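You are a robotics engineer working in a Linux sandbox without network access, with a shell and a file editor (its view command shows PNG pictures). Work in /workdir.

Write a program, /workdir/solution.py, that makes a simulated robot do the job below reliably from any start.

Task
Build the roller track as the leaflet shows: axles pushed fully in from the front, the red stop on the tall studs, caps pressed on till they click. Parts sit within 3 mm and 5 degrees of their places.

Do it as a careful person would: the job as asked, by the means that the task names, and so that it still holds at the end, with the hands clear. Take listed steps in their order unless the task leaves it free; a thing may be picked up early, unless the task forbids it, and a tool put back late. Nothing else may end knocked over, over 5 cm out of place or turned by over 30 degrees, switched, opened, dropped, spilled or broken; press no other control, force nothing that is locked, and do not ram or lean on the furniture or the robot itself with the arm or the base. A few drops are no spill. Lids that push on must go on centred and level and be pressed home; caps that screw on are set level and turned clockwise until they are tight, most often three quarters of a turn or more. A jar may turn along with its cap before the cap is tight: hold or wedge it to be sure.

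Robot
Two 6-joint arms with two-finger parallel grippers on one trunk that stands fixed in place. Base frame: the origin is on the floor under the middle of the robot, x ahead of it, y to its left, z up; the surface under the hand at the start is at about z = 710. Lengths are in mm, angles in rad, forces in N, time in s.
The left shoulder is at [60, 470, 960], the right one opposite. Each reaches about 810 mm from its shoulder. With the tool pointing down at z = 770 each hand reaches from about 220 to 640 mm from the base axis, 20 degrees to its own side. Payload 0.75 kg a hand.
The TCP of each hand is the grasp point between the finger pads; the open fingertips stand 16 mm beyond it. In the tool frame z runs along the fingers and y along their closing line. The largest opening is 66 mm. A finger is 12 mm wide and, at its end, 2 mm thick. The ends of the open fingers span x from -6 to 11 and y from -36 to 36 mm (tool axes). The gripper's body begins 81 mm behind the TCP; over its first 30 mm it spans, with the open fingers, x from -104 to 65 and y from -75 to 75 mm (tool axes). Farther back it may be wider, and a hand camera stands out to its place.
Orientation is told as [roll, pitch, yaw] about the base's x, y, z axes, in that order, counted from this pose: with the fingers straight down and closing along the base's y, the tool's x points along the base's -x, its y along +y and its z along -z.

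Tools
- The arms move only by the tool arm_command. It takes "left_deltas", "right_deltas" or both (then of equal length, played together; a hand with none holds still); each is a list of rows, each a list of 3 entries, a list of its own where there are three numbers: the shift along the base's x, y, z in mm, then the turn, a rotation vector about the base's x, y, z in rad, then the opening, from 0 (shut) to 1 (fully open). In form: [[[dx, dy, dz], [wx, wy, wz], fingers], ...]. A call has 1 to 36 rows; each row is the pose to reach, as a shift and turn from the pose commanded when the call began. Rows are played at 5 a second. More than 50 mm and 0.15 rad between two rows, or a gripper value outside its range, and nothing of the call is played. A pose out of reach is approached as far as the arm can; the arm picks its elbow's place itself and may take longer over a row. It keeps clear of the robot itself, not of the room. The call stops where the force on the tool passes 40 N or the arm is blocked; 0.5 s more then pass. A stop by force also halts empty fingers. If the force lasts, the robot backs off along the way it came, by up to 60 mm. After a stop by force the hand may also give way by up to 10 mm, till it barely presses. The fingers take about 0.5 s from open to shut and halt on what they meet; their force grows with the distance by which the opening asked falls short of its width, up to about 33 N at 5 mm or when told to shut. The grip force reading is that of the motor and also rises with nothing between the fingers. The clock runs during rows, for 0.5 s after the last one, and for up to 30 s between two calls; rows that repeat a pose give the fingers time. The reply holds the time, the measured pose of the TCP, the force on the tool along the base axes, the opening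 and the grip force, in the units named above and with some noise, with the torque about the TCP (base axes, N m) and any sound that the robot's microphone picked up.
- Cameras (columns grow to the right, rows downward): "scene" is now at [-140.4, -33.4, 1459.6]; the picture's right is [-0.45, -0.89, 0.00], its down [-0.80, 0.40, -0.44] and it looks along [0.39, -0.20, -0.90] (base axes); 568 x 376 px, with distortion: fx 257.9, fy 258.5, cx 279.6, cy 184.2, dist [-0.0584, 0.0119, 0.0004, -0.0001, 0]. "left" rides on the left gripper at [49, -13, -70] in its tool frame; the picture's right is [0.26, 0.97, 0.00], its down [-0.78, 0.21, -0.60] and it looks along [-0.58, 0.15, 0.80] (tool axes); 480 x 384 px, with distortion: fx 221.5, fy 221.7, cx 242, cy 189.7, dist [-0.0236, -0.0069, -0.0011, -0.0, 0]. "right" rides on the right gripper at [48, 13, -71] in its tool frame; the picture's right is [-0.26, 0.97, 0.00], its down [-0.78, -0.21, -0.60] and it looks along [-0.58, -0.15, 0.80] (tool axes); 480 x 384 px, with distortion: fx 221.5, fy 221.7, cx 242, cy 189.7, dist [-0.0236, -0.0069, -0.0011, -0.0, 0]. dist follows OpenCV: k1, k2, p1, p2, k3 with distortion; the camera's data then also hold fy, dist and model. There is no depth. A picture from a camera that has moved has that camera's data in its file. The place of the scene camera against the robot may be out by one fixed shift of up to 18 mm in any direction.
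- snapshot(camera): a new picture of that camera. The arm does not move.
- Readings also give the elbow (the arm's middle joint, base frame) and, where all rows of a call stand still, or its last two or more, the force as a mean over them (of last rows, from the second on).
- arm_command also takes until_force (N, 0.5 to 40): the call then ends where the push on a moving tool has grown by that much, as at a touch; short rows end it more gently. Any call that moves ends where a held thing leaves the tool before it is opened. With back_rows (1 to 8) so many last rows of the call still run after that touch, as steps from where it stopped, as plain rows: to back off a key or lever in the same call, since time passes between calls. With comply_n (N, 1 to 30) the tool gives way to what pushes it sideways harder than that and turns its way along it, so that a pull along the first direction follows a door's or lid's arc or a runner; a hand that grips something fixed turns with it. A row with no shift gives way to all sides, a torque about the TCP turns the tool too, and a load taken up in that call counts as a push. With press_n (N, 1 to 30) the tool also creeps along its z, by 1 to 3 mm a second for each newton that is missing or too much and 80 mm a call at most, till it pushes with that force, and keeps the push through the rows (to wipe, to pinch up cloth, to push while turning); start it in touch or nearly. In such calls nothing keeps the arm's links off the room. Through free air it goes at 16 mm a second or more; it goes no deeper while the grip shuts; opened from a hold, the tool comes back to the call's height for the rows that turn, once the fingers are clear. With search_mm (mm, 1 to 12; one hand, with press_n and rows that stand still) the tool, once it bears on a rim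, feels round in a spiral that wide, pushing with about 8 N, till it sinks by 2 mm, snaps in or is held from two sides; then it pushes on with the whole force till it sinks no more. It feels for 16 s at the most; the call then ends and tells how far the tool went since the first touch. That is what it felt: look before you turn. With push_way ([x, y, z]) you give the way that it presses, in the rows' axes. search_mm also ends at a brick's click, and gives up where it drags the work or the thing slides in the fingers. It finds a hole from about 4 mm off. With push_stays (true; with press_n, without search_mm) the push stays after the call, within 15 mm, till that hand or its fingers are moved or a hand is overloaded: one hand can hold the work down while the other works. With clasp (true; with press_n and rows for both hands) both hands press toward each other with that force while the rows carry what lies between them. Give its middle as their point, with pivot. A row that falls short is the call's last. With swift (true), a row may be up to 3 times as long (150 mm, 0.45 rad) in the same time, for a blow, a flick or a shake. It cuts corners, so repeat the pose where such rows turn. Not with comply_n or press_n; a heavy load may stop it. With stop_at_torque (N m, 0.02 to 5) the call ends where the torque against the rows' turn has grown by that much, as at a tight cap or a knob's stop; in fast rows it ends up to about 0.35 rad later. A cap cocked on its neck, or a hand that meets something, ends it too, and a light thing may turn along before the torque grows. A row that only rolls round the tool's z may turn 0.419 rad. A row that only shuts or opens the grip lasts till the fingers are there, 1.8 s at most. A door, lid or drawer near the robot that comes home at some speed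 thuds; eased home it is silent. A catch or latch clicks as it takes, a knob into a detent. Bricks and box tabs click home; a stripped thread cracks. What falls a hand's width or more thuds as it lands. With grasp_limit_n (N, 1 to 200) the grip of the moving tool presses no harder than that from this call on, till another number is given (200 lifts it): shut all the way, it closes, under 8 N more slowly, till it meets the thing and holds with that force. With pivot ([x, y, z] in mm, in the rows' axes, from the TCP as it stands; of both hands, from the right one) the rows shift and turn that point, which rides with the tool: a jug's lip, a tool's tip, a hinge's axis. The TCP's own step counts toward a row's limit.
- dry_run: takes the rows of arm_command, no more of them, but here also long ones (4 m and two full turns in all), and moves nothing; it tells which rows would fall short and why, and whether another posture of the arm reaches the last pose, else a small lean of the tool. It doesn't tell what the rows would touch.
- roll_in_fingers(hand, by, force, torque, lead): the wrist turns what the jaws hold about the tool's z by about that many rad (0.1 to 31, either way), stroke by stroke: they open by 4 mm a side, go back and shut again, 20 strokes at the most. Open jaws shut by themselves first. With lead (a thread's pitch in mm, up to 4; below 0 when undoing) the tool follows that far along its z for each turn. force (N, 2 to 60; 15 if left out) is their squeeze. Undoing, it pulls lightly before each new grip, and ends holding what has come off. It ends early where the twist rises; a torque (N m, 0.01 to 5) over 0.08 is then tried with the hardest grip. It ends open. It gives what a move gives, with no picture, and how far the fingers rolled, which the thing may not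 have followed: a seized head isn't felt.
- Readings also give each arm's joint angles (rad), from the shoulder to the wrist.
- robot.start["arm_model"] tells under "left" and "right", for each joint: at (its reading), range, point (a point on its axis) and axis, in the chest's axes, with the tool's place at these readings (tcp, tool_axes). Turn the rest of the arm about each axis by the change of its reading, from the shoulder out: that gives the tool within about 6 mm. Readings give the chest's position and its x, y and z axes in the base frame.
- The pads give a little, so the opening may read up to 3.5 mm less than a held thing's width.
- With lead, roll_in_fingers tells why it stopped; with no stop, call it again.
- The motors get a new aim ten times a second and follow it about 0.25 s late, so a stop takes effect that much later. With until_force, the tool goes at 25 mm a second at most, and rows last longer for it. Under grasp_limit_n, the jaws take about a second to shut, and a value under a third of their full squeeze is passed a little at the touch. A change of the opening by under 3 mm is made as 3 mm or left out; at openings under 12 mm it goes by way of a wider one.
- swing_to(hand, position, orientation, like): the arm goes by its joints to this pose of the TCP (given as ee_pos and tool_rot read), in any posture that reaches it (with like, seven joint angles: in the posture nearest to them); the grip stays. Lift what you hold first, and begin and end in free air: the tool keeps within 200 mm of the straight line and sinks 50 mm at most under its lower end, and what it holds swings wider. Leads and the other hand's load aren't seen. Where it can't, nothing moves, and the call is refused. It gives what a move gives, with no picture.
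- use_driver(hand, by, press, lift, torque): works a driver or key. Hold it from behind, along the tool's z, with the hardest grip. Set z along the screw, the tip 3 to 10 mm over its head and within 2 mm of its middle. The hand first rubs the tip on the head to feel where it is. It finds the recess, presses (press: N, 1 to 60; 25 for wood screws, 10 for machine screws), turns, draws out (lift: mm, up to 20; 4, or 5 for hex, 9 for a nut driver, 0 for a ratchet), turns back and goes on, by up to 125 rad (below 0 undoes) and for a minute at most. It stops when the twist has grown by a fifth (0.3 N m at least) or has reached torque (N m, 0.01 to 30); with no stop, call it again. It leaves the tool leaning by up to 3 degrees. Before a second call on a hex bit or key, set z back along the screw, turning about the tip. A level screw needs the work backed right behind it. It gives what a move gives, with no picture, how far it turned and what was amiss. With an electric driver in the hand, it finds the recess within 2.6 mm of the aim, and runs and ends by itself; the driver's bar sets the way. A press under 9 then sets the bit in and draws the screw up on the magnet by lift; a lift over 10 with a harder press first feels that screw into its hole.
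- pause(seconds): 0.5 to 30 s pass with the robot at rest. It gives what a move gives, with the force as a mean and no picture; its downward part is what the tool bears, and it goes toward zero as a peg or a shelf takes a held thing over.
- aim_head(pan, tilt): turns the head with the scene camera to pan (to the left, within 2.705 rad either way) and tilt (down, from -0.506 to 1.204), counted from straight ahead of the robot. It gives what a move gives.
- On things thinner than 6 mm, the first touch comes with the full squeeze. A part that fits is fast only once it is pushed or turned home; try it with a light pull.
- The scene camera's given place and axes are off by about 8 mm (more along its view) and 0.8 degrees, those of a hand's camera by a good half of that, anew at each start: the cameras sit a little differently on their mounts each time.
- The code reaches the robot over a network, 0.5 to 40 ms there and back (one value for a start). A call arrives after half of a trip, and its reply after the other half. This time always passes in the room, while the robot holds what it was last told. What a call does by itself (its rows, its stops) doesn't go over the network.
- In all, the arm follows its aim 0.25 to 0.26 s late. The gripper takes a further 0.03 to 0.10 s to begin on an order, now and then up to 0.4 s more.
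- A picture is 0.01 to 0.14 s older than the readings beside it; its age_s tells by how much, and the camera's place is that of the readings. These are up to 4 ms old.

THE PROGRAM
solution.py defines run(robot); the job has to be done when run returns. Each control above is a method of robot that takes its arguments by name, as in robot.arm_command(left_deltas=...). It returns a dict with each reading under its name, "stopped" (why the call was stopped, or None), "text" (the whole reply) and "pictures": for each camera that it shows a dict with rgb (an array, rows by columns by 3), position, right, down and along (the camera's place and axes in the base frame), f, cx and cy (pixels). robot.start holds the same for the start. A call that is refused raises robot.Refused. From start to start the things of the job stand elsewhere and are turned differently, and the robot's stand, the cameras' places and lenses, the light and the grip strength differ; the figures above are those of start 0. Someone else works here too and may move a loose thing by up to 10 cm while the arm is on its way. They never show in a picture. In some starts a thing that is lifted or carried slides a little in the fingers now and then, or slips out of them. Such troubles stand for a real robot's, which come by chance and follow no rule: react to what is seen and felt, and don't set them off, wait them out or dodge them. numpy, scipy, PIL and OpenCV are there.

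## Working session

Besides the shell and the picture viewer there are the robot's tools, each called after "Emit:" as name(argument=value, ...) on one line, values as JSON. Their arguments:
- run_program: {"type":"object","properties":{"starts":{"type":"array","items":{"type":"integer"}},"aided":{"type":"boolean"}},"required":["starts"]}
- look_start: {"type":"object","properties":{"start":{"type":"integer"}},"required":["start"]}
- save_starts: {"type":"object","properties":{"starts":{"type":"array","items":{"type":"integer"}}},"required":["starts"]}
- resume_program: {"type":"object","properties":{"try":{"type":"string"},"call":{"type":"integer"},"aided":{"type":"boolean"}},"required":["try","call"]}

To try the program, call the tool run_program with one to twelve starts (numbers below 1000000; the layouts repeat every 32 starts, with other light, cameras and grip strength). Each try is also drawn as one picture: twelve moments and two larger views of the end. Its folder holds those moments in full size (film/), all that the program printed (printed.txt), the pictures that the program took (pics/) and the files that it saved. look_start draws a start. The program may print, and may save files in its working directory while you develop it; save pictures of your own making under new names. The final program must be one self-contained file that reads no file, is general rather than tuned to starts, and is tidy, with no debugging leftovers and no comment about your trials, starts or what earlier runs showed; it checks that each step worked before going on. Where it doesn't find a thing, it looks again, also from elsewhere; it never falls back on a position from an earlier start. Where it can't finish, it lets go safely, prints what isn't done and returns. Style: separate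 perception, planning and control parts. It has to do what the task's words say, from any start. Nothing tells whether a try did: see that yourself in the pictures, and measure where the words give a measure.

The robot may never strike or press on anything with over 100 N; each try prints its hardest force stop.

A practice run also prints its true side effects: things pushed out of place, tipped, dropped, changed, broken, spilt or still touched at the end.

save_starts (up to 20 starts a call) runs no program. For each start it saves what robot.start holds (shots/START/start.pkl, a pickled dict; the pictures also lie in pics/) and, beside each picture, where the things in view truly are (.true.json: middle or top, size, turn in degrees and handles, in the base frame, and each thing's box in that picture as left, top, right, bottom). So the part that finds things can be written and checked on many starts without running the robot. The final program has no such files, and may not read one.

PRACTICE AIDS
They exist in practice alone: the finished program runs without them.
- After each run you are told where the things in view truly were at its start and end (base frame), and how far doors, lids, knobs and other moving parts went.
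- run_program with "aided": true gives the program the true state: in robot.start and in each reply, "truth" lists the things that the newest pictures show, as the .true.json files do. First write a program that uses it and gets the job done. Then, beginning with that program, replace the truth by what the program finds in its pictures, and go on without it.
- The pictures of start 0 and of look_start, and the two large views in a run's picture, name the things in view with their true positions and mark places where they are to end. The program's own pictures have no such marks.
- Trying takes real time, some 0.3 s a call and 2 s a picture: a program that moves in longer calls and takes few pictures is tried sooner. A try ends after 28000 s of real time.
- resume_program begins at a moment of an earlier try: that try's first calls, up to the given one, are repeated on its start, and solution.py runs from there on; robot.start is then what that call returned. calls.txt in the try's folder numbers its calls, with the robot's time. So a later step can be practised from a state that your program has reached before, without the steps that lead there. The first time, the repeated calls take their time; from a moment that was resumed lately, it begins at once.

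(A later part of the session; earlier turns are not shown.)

View /workdir/tmp/m.png

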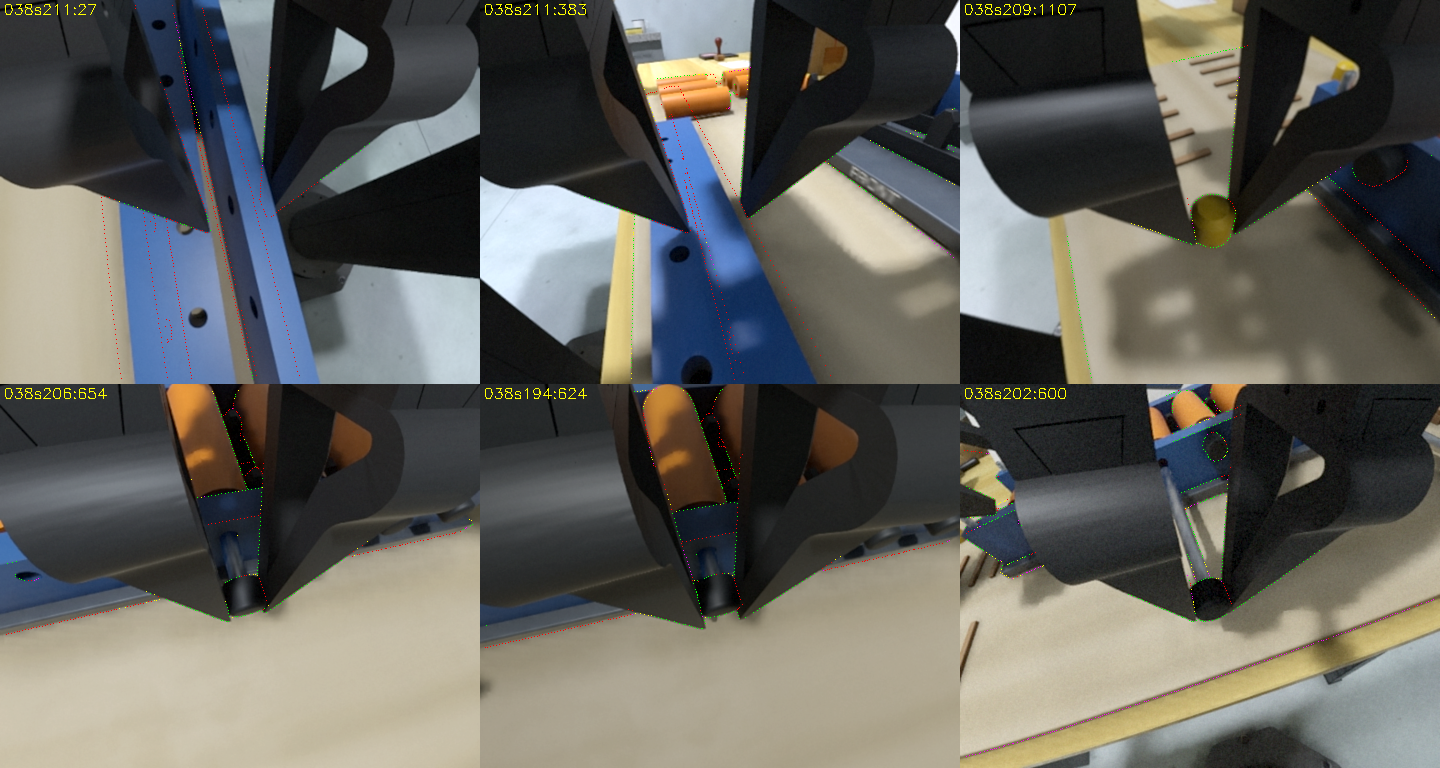

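```bash
cd /workdir && sed -n 250,370p src/d_vision.py
```

```text
    def _profile(self, at, steps):
        """The colours so many pixels outside these outline points."""
        line = self.pixels[at, None] + steps[..., None] * self.normal[at, None]
        side = (self.normal[at, ::-1] * [0.8, -0.8])[:, None]
        return sum(self.picture.sample(line + k * side) for k in (-1, 0, 1)) / 3

    def _steps_in_colour(self, at, window):
        """At each half pixel across the outlines: how steep the colour is, and how like the expected edge."""
        profile = self._profile(at, np.arange(-2 * window - 5, 2 * window + 6) / 2)
        inner, outer = profile[:, 1:-9], profile[:, 9:-1]
        own, other = self.inner[at, None], self.outer[at, None]
        beyond = likeness(outer, np.where(other == OTHER, own, other), shade=True)
        suits = likeness(inner, own, shade=True) * np.where(other == OTHER, 1 - beyond, beyond)
        slope = (profile[:, 6:-2] + profile[:, 5:-3] - profile[:, 3:-5] - profile[:, 2:-6]) / 3
        grey = slope.mean(-1, keepdims=True)
        slope = np.sqrt(grey[..., 0] ** 2 + 7 * ((slope - grey) ** 2).mean(-1))
        return slope, suits * np.clip((slope[:, 1:-1] - 2.5) / 8, 0, 1)

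    def _bands_of_steel(self, at, window):
        """The same for a shaft, whose gleams hide its edges: it is a band that is bluer than the board beside it.

        Its underside mirrors the board, so the band lies a little above its middle.
        """
        steps, radius = np.arange(-2 * window - 1, 2 * window + 2) / 2, SHAFT_RADIUS * self.scale[at, None]
        across = [share * radius for share in (-0.6, -0.2, 0.2, 0.6)] + [radius + 1.2, -radius - 1.2]
        middle = radius * (0.25 * self.upward[at, None] - 1)
        logs = np.log([self._profile(at, middle + offset + steps) + 8 for offset in across])
        band, flanks = np.split(logs[..., 2] - logs[..., 0], [4])
        contrast = (band.mean(0) - flanks.max(0))[:, 1:-1]
        return np.maximum(band.mean(0) - flanks.mean(0), 0), np.clip((contrast - 0.03) / 0.1, 0, 1)

    def match(self, window):
        """Seeks, up to so many pixels across each outline, the edge with the right colours on its two sides."""
        steps, self.found = np.arange(-2 * window, 2 * window + 1) / 2, self.pixels.copy()
        for at, signal in ((self.inner != STEEL, self._steps_in_colour), (self.inner == STEEL, self._bands_of_steel)):
            if at.any():
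                height, strength = signal(at, window)
                before, here, after = height[:, :-2], height[:, 1:-1], height[:, 2:]
                strength = strength * ((here >= before) & (here > after))
                inside = self.picture.inside(self.pixels[at, None] + steps[:, None] * self.normal[at, None], 2)
                score = strength * here ** 0.3 * np.exp(-0.5 * (steps / window) ** 2) * inside
                best = np.arange(len(score)), score.argmax(1)
                peak = (after - before)[best] / np.maximum((2 * here - before - after)[best], 1e-6)
                self.found[at] += (steps[best[1]] + np.clip(peak, -1, 1) / 4)[:, None] * self.normal[at]
                self.quality[at] = np.where(strength[best] > 0.2, strength[best], 0)
        return self

    def weights(self):
        """What each point is worth; the points of one colour of one body share a part of their errors."""
        group = self.owner * 16 + self.inner
        count = np.bincount(group, self.quality)[group]
        vague = np.isin(self.inner, [NAMES.index(name) for name in ("board", "plate", "steel")])
        return self.quality / (0.12 + 0.003 * count) / np.where(vague, 5, 1)

    def linearised(self, estimates):
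        """Updates the residuals, in pixels, and gives their derivatives by the steps of each estimate."""
        points = np.zeros((len(self.owner), 3))
        for k in np.unique(self.owner):
            points[self.owner == k] = apply(self.bodies[k].world, self.local[self.owner == k])
        self.residual = ((self.picture.project(points) - self.found) * self.normal).sum(1)
        camera = self.picture.frame.world
        local = apply(inv(camera), points)
        slope = self.normal * self.picture.focal / local[:, 2:]
        slope = np.c_[slope, -(slope * local[:, :2]).sum(1) / local[:, 2]] @ camera[:3, :3].T
        return slopes(points, slope, self.bodies, self.owner, self.picture.frame, estimates)


class Fit:
    """Moves the estimates until the outlines of the traced bodies lie on the edges of the pictures."""

    def __init__(self, pictures, bodies, traced, estimates, windows, first_steps=None):
        self.estimates = estimates
        ends = np.cumsum([len(estimate.cov) for estimate in estimates])
        self.slices = [slice(end - len(estimate.cov), end) for estimate, end in zip(estimates, ends)]
        self.prior = block_diag(*(np.linalg.inv(estimate.cov) for estimate in estimates))
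        self.total = np.zeros(ends[-1])
        self._move(np.concatenate([(first_steps or {}).get(e, np.zeros(len(e.cov))) for e in estimates]))
        for window in windows:
            self.edges = [Edges(picture, bodies, traced) for picture in pictures]
            self.edges = [edges.match(window) for edges in self.edges if len(edges.owner)]
            for scale in (window / 2, window / 3, window / 4):
                self._step(scale)

    def _move(self, step):
        self.total += step
        for estimate, at in zip(self.estimates, self.slices):
            estimate.nudge(step[at])

    def _step(self, scale):
        self.information, pull = self.prior.copy(), -self.prior @ self.total
        for edges in self.edges:
            jacobian = edges.linearised(self.estimates)
            weight = edges.weights() / (1 + (edges.residual / scale) ** 2) / max(1, scale)
            self.information += jacobian.T @ (jacobian * weight[:, None])
            pull -= jacobian.T @ (weight * edges.residual)
        self._move(np.linalg.solve(self.information, pull))

    def accept(self, rejected=()):
        """Keeps the new estimates, but for the rejected ones."""
        cov = np.linalg.inv(self.information)
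        for estimate, at in zip(self.estimates, self.slices):
            if estimate in rejected:
                estimate.nudge(-self.total[at])
            else:
                estimate.cov = (cov[at, at] + cov[at, at].T) / 2

    def undo(self):
        for estimate, at in zip(self.estimates, self.slices):
            estimate.nudge(-self.total[at])

    def support(self, bodies, picture=None, colour=None):
        """How many outline points of these bodies were expected, and the share of them that was found."""
        expected = found = 0
        for edges in (edges for edges in self.edges if picture in (None, edges.picture)):
            mine = np.array([body in bodies for body in edges.bodies])[edges.owner] & ~edges.crease
            mine &= colour is None or edges.inner == NAMES.index(colour)
            expected += mine.sum()
            found += (mine & (edges.quality > 0) & (np.abs(edges.residual) < 1.2)).sum()
        return int(expected), found / max(expected, 1)
```

```bash
cd /workdir; wc -l src/*; ls runs | tail -5; cat dev/stub.py
```

```text
      0 src/__pycache__
     83 src/a_math.py
    108 src/b_solids.py
    113 src/c_model.py
    369 src/d_vision.py
     77 src/e_chain.py
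     72 src/f_hand.py
    420 src/g_scene.py
    128 src/h_space.py
    354 src/i_plan.py
    128 src/j_arm.py
    279 src/k_robot.py
    323 src/l_job.py
   2454 total
038_start205
038_start206
038_start209
038_start211
038_start213
import sys;sys.path[:0]=['/workdir/src','/workdir/dev']
from harness import *
from l_job import *
def run(robot): main(robot, lambda r: steps(r, Job))wc: src/__pycache__: Is a directory
```

```bash
cd /workdir; cat src/g_scene.py
```

```text
from f_hand import *

TABLE_HEIGHT = 710
SIDES = ("left", "right")


class Trouble(Exception):
    """A step that can't be done."""


class Stopped(Trouble):
    """A move that the robot has cut short."""


class Part(Frame):
    """A part of the kit. Its parent is the hand that holds it; once it is firm, its pose in that hand is kept."""

    def __init__(self, kind, local, cov):
        super().__init__(local, cov, None, kind.solids)
        self.kind, self.built, self.firm, self.origin = kind, False, False, local

    def become(self, kind, local):
        """Takes a bar to be of another of its kinds."""
        self.kind, self.solids, self.local = kind, kind.solids, local

    @property
    def keys(self):
        return apply(self.world, self.kind.keys)

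    def about_pads(self, cov):
        """The covariance of a held part's pose, given that of its point between the pads."""
        lever = np.eye(6)
        lever[:3, 3:] = np.cross(self.local[:3, 3] - (FINGER_X, 0, 10), np.eye(3))
        return lever @ cov @ lever.T

    def sliding(self, mm):
        """How a held part may have moved between the pads."""
        return self.about_pads(spread((mm, 0.1, mm), (0.15, 1.4 * mm, 0.15)))

    def square(self):
        """Centres a held part between the pads, and turns it flat to them."""
        t = self.local
        across, grip = t[:3, :3] @ self.kind.closing, min(apply(t, self.kind.grips), key=norm)
        turn = rot(np.cross(across, Y * np.sign(across[1])))
        self.local = pose(grip * (1, 0, 1) + turn @ (t[:3, 3] - grip), turn @ t[:3, :3])

    def attach(self, hand, picked):
        """Notes that the hand has shut on the part."""
        self.origin = self.world if self.parent is None else None
        self.local, self.parent = inv(hand.world) @ picked, hand
        self.square()
        self.cov = self.about_pads(spread((1, 0.5, 1), (1, 2, 1)))

    def detach(self):
        self.local, self.parent, self.cov, self.firm = self.world, None, spread(1.5, 1.5), False

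    def overlaps(self, other):
        """Whether so much of this part would be inside the other that they can't both be there."""
        core = apply(inv(other.world) @ self.world, np.vstack([solid.shell(-3) for solid in self.kind.filled]))
        return np.mean(np.min([solid.clearance(core) for solid in other.kind.filled], axis=0) < 0) > 0.1


def level_poses(places, yaws):
    """A level pose for each of the places at each of the yaws."""
    poses = np.tile(np.eye(4), (len(places), len(yaws), 1, 1))
    poses[:, :, :3, :3], poses[:, :, :3, 3] = turns(2, np.array(yaws)), np.array(places)[:, None]
    return poses.reshape(-1, 4, 4)


@cache
def part_marks(kind):
    """The colours of a part inside its outline, and not just outside it."""
    return Marks(*((solid.shell(outward), solid.colour, weight / len(kind.filled))
                   for solid in kind.filled for outward, weight in ((-2.5, 1), (5, -0.5))))


def lying_poses(kind, maps, level, count=400):
    """Poses in which a part would lie at this level under the patches of its colour that the maps show."""
    middle, colour, places = apply(kind.rest, kind.solids[0].centre), NAMES.index(kind.solids[0].colour), []
    for colour_map in maps:
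        pixels = np.argwhere(colour_map.maps[..., colour] > 0.2)[:, ::-1]
        eye, rays = colour_map.picture.eye, colour_map.picture.rays(pixels)
        rays = rays[rays[:, 2] < -0.1]
        places.append(eye + rays * (level + middle[2] - eye[2]) / rays[:, 2:] - middle[2] * Z)
    places = np.vstack(places)
    floor = PLATE if level == PLATE_TOP else BOARD
    over = ((places > floor.low) & (places < floor.high))[:, :2].all(1)
    places = places[(over == (level >= 0)) & (np.abs(places[:, :2] - (-60, 0)) < (200, 450)).all(1)]
    places = places[np.unique(places[:, :2] // min(kind.width / 3 + 1, 11), axis=0, return_index=True)[1]]
    yaws = np.arange(-np.pi / 2, np.pi * (1.5 if kind is AXLE else 0.5), min(kind.width, 30) / kind.length)
    return level_poses(places[::len(places) // count + 1], yaws) @ shifted(kind.rest, -middle * (1, 1, 0))


def finger_marks(hand):
    """The colour of the fingers inside their outline, as the hand's own camera sees it, and not outside it."""
    groups = []
    for finger in hand.fingers:
        wedge = finger.solids[0]
        seen, crease = wedge.outline(apply(inv(finger.world), hand.camera.world[:3, 3]))
        seen = seen[~crease & (wedge.points[seen, 2] > -15)]
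        groups += [(apply(finger.world, wedge.points[seen] - 1.5 * sign * wedge.outward[seen]), "finger", sign)
                   for sign in (1, -1)]
    return Marks(*groups)


def kit_marks(placed):
    """The colours of the board, of the base plate and of the parts placed as (kind, pose)."""
    plate = np.array([(x, y, PLATE_TOP) for x in (-54, -40, 0, 54) for y in np.linspace(-152, 152, 12)])
    groups = [(plate, "plate", 0.25)]
    groups += [(apply(t, kind.solids[0].shell(-3)[::2]), kind.solids[0].colour, kind.length / 2000)
               for kind, t in placed]
    board = np.array([(x, y, 0) for x in np.linspace(-195, 110, 9) for y in np.linspace(-340, 340, 19)])
    taken = cKDTree(np.vstack([points[:, :2] for points, _, _ in groups]))
    return Marks(*groups, (board[taken.query(board[:, :2])[0] > 22], "board", 0.4))


class Scene:
    """What is known of the kit, its parts and the hands, kept up to date by pictures."""

    def __init__(self, robot):
        self.robot, self.parts = robot, []
        self.kit, self.room = (Frame(np.eye(4), solids=solids) for solids in (kit_solids(), room_solids()))
        self.hands = [Hand(side, robot.start) for side in SIDES]
        self.fit, self.pictures, self.last_seen = None, [], {}
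        self.random, self.setbacks = np.random.default_rng(0), 0

    @property
    def bodies(self):
        return [self.kit, self.room] + self.parts + [body for hand in self.hands for body in hand.bodies]

    def partner(self, hand):
        return self.hands[1 - self.hands.index(hand)]

    def whim(self):
        """A cost drawn by chance, so that a step that has failed is planned differently."""
        return self.random.uniform(0, 3 * min(self.setbacks, 3))

    def loose(self, kind):
        return [part for part in self.parts if part.kind.proper is kind and not part.built]

    def built(self, kind):
        return [part for part in self.parts if part.kind is kind and part.built]

    def shoot(self, hand):
        return Picture(self.robot.snapshot(camera=hand.side)["pictures"][hand.side], hand.camera, hand.gain)

    def album(self):
        """The last look's pictures, to be used along with later ones."""
        return [picture.kept([body for hand in self.hands for body in hand.bodies]) for picture in self.pictures]

    def mount_camera(self, hand, pictures):
        """Finds how the hand's camera sits from the outline of its open fingers."""
        marks, eye = finger_marks(hand), hand.camera.world[:3, 3]
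        maps = [ColourMap(picture, [], marks.colours, 2) for picture in pictures]
        turn, along, fits = np.kron(np.eye(2), hand.local[:3, :3]), np.r_[hand.camera.local[:3, 2], 0, 0, 0], []
        across = hand.camera.cov - 0.95 * hand.camera.cov[0, 0] * np.outer(along, along)
        for depth in np.outer(np.linspace(-12, 12, 7), along):
            step, _ = best_step(lambda steps: marks.score(maps, moved(marks.points, -(steps + depth) @ turn.T, eye)), across)
            fits.append(Fit(pictures, hand.fingers, hand.fingers, [hand.camera], (8, 5, 3, 2, 2), {hand.camera: step + depth}))
            fits[-1].undo()
        best = max(fits, key=lambda fit: fit.support(hand.fingers)[1])
        self.fit = best  # dev
        if best.support(hand.fingers)[1] < 0.65:
            return False
        hand.camera.nudge(best.total)
        return True

    def overview(self):
        """Seeks the kit in a picture from the head; if it is there, notes where it and its big parts are."""
        data = self.robot.snapshot(camera="scene")["pictures"]["scene"]
        eye = Frame(camera_pose(data), spread((20, 20, 15), (0.8, 0.8, 2)))
        picture, marks = Picture(data, eye), kit_marks([(ROLLER, runner) for runner in RUNNERS])
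        places = [(x, y, TABLE_HEIGHT - TABLE_TOP) for x in range(300, 700, 16) for y in range(-500, 500, 16)]
        kit, _ = marks.best_pose([ColourMap(picture, [], marks.colours, 1.5, 1.8)],
                                 level_poses(places, np.arange(-42, 43, 6) * DEG), spread(10, (0.5, 0.5, 3)))
        eye.local, self.parts = inv(kit) @ eye.local, []
        picture.balance([self.kit])
        self.fit = Fit([picture], [self.kit, self.room], [self.kit], [eye], (5, 3, 2))
        if self.fit.support([self.kit])[1] < 0.4:
            return False
        kit = camera_pose(data) @ inv(eye.local)
        kit = pose(np.r_[kit[:2, 3], TABLE_HEIGHT - TABLE_TOP], rot(rotvec(kit[:3, :3]) * Z))
        for hand in self.hands:
            hand.base = inv(kit)
            hand.set(hand.q, hand.opening)
        self.take_stock((ROLLER, RAIL, STOP), [picture])
        return len(self.parts) >= 4

    def missing(self, kind):
        return sum(part.kind.proper is kind for part in self.parts) < kind.count

    def seek(self, kind, pictures):
        """The best match by colour for a part that lies where no known body does; None if there is none.

        One that has been lost may have dropped straight down, have toppled over, or lie aslant on something.
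        """
        maps = [ColourMap(picture, self.bodies, part_marks(kind).colours) for picture in pictures]
        last, level = self.last_seen.get(kind.name), spread((4, 4, 0.2), (0.2, 0.2, 3))
        aslant = spread((6, 12, 8), (5, 25, 3)) if kind.twin else spread(6, 10)
        guesses, found = [], []
        for form in [kind] if last is None else kind.outlines:
            guesses.append((form, np.vstack([lying_poses(form, maps, z) for z in (0, TABLE_TOP)]), level, 1))
            if last is not None:
                guesses.append((form, lying_poses(form, maps, PLATE_TOP), level, 1))
                guesses += [(form, lying_poses(form, maps, z, 100), aslant, 0.8) for z in (-4, 8, 26, 50)]
        if last is not None:
            drops = np.array([shifted(last, -drop * Z) for drop in range(0, int(max(last[2, 3], 1)), 3)])
            guesses.append((kind, drops, spread(3, 3), 0.9))
        for form, poses, cov, odds in guesses:
            t, score = part_marks(form).best_pose(maps, poses, cov, 5 if odds == 1 else 9) if len(poses) else (None, 0)
            if score * odds > 0.3:
                part = Part(form, t, in_axes(t, cov))
                fit = Fit(pictures, self.bodies + [part], [part], [part], (4, 3, 2) if odds == 1 else (6, 4, 3, 2))
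                found.append((odds * score * (fit.support([part])[1] + 0.1), part))
                print("seek", form.name, form.width, part.world[:3, 3], rotvec(part.world[:3, :3]) / DEG, round(score, 2), "%d/%.2f" % fit.support([part]), odds)  # dev
                if odds == 1:
                    fit.undo()
        return max(found, key=lambda entry: entry[0], default=(0, None))[1]

    def confirm(self, new, pictures):
        """Fits parts that were added on a guess, and takes back those whose outlines the pictures don't show."""
        for part in new:
            if part.kind.twin and part.kind.name in self.last_seen:
                self.reconsider(part, pictures)
        if new:
            fit = Fit(pictures, self.bodies, new, new, (4, 3, 2))
            fit.accept()
            for part in new:
                part.cov = part.cov + spread((2, 2, 0.2), (0.2, 0.2, 1))
                expected, share = fit.support([part])
                print(part.kind.name, part.world[:3, 3], expected, round(share, 2))  # dev
                earlier = [other for other in self.parts[:self.parts.index(part)] if other.kind.name == part.kind.name]
                if any(map(part.overlaps, earlier)) or expected < (30 if part.kind is AXLE else 8) or share < 0.45:
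                    self.parts.remove(part)

    def choose(self, part, options, cov, pictures, windows):
        """Makes a bar that one of the (kind, pose, bonus) options whose outline, and holes above all, fit best."""
        fitted = []
        for kind, local, bonus in options:
            part.become(kind, local)
            part.cov = in_axes(local, cov)
            fit = Fit(pictures, self.bodies, [part], [part], windows)
            (expected, share), holes = (fit.support([part], None, name) for name in (kind.solids[0].colour, "hole"))
            overturned = part.local[2, 2] < 0.64
            fitted.append((expected * (share - 0.75 + bonus - overturned) + 2 * np.prod(holes), kind, part.local))
        print("choose", [(round(o[0]), round(o[1].width), round(o[2][1, 3]), round(np.arcsin(o[2][2, 0]) / DEG)) for o in sorted(fitted, key=lambda o: -o[0])[:5]])  # dev
        part.become(*max(fitted, key=lambda entry: entry[0])[1:])

    def reconsider(self, part, pictures):
        """Settles how far a bar is rolled over, then which of the twins it is and where its ends are."""
        along, kind = part.local[:3, 1], part.kind.proper
        level = pose(part.local[:3, 3], basis(np.cross(along, Z), along))
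        rolled = [(form, level @ pose(r=rot(roll * DEG * Y)), 0.1 * (roll == 0))
                  for form in kind.outlines for roll in either_way(15, 30, 45)]
        self.choose(part, rolled, spread(4, (2, 6, 2)), pictures, (6, 4, 3, 2))
        shifted_twins = [(form, part.local @ pose(shift * Y) @ turn, 0.02 * (form is kind))
                         for form, turn in ((part.kind, np.eye(4)), (part.kind.twin, HALF_TURN))
                         for shift in either_way(*np.arange(6, kind.length / 7, 6))]
        self.choose(part, shifted_twins, spread(2, 1), pictures, (3, 2))

    def take_stock(self, kinds, pictures):
        """Adds the parts of these kinds that are missing so far, where colours and outlines show them."""
        known = len(self.parts)
        for kind in kinds:
            while self.missing(kind) and (part := self.seek(kind, pictures)):
                self.parts.append(part)
        self.confirm(self.parts[known:], pictures)

    def vacant(self, kind, poses):
        """Those of the poses at which a part of this kind would be clear of the loose parts and of its like."""
        others = [apply(part.world, part.kind.skin) for part in self.parts
                  if part.parent is None and (not part.built or part.kind is kind)]
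        taken = cKDTree(np.vstack(others + [1e4 * Z]))
        return [t for t in poses if taken.query(apply(t, kind.skin))[0].min() > 8]

    def check_saddles(self, pictures):
        """Adds the axles that lie in their saddles."""
        new = [Part(AXLE, t, spread((2, 1, 0.5), 0.5)) for t in self.vacant(AXLE, SADDLES)]
        self.parts += new
        self.confirm(new, pictures)

    def register(self, hand, picture, needed):
        """Finds a hand's pose, however roughly it is known, from its picture; tells if that shows enough outlines."""
        standing, derivative = self.standing, hand.freedom()[1]
        marks = kit_marks([(part.kind, part.world) for part in standing[1:]])
        screens = [body for body in self.bodies if body not in standing + [self.room]]
        maps, cov = [ColourMap(picture, screens, marks.colours, 3, 1.8)], derivative @ hand.cov @ derivative.T

        def fit_from(step, windows):
            hand.nudge(step)
            picture.balance(self.bodies)
            hand.nudge(-step)
            return Fit([picture], self.bodies, standing, [hand] + standing[1:], windows, {hand: step})

        best = None
        for caution in (0.01, 1, 0.003, 0.03, 0):
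            def score(steps):
                doubt = (steps.T * np.linalg.solve(cov, steps.T)).sum(0)
                return marks.score(maps, moved(marks.points, -steps, hand.local[:3, 3])) - caution * doubt

            step = hand.cov @ derivative.T @ np.linalg.solve(cov, best_step(score, cov, 1000, 7)[0])
            fit = fit_from(step, (12, 9, 6, 4, 3, 2))
            fit.undo()
            print("  register", caution, "%d/%.2f" % fit.support(standing), derivative @ fit.total[fit.slices[0]])  # dev
            if fit.support(standing)[1] > needed:
                needed, best = fit.support(standing)[1], fit.total[fit.slices[0]]
                if needed > 0.85:
                    break
        if best is not None:
            self.fit = fit_from(best, (6, 4, 3, 2))
            self.fit.accept()
            hand.gain = picture.gain
        return best is not None

    @property
    def standing(self):
        return [self.kit] + [part for part in self.parts if part.parent is None]

    @property
    def traced(self):
        return [self.kit] + self.parts + [finger for hand in self.hands for finger in hand.fingers]

    def look(self, hands, windows=(5, 3, 2), sliding=0.5):
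        """Takes a picture from each of these hands and fits all that they show; held parts may have slid so far."""
        self.pictures = [self.shoot(hand) for hand in hands]
        parts = [part for part in self.parts if not part.firm]
        for part in parts:
            part.cov = part.cov + (spread(0.05, 0.03) if part.parent is None else part.sliding(sliding))
        for hand in self.hands:
            hand.cov[hand.WANDER, hand.WANDER] += spread(0.2, 0.05)
        self.jolt(0.05)
        fit = Fit(self.pictures, self.bodies, self.traced, self.hands + parts, windows)
        supports = [fit.support(self.standing, picture) for picture in self.pictures]
        if any(expected > 120 and share < 0.5 for expected, share in supports):
            fit.undo()
            for hand, picture, (expected, share) in zip(hands, self.pictures, supports):
                if expected > 120 and share < 0.5:
                    self.reorient(hand, picture, max(share + 0.15, 0.55))
            fit = Fit(self.pictures, self.bodies, self.traced, self.hands + parts, windows)
        self.fit = fit
        self.fit.accept([part for part in parts if self.fit.support([part])[1] < 0.3])

    def reorient(self, hand, picture, needed):
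        """Finds a hand anew whose picture doesn't suit the model, as after the board has been pushed."""
        known, hand.cov = hand.cov, hand.cov + 0.3 * hand.prior
        if self.register(hand, picture, needed):
            self.jolt(5)
        else:
            hand.cov = known

    def jolt(self, mm):
        """Allows for the board having slid on the table by about so much."""
        for hand in self.hands:
            hand.cov[hand.STAND, hand.STAND] += spread((mm, mm, 0), (0, 0, mm / 5))

    def seen(self, part):
        """Whether the last look showed the part's outline where it is thought to be."""
        expected, share = self.fit.support([part])
        return expected >= 8 and share >= 0.4

    def missed(self, part):
        """Whether the last look should have shown the part's outline, and didn't."""
        return self.fit.support([part])[0] >= 8 and not self.seen(part)

    def relocate(self, part, cov):
        """Seeks a part in the last look's pictures, within cov of where it was thought to be; tells if it was found."""
        marks, (expected, share) = part_marks(part.kind), self.fit.support([part])
        others = [body for body in self.bodies if body is not part]
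        maps = [ColourMap(picture, others, marks.colours, 1.5) for picture in self.pictures]
        turn = np.kron(np.eye(2), part.parent.world[:3, :3] if part.parent else np.eye(3))
        points, known = apply(part.world, marks.points), part.cov
        step, score = best_step(lambda steps: marks.score(maps, moved(points, steps @ turn.T, part.world[:3, 3])), cov)
        part.cov = cov
        fit = Fit(self.pictures, self.bodies, [part], [part], (8, 5, 3, 2), {part: step})
        count, better = fit.support([part])
        print("relocate", part.kind.name, expected, round(share, 2), "->", count, round(better, 2), "score", round(score, 2), fit.total[:3], fit.total[3:] / DEG)  # dev
        if better >= max(0.45, share + 0.1) and count * better >= 15:
            fit.accept()
            return True
        fit.undo()
        part.cov = known
        return False

    def audit(self):
        """Seeks anew, or forgets, the loose parts that the last look should have shown clearly, and didn't."""
        for part in self.standing[1:]:
            expected, share = self.fit.support([part])
            if not part.built and expected >= 30 and share < (0.15 if part.kind is AXLE else 0.35):
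                if not self.relocate(part, spread((10, 10, 1), (1, 1, 10))):
                    self.lose(part)

    def load(self, hand):
        return next((part for part in self.parts if part.parent is hand), None)

    def lose(self, part):
        """Forgets a part that isn't where it was thought to be."""
        self.parts.remove(part)
        self.last_seen[part.kind.name] = part.world

    def read(self, reply):
        """Takes in the robot's readings. Fingers that have shut all the way have lost what they held."""
        for hand in self.hands:
            hand.read(reply)
        for part in [part for part in self.parts if part.parent and part.parent.opening < 2]:
            self.lose(part)
            raise Trouble(f"the {part.kind.name} slipped out of the fingers")

    def doubt(self, part, hands):
        """By how many mm pictures from these hands would leave the keys of a part in doubt."""
        estimates = self.hands + [part]
        information = block_diag(*(np.linalg.inv(hand.cov + 0.3 * hand.prior) for hand in self.hands),
                                 np.linalg.inv(spread(2, 2)))
        for hand in hands:
            edges = Edges(Picture(hand.lens, hand.camera), self.bodies, self.traced)
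            jacobian = edges.linearised(estimates)
            information += jacobian.T @ (jacobian * edges.weights()[:, None])
        keys = part.keys
        jacobian = slopes(keys.repeat(3, 0), np.tile(np.eye(3), (len(keys), 1)), [part], np.zeros(keys.size, int),
                          self.kit, estimates)
        return np.sqrt(np.trace(jacobian @ np.linalg.solve(information, jacobian.T)) / len(keys))
```

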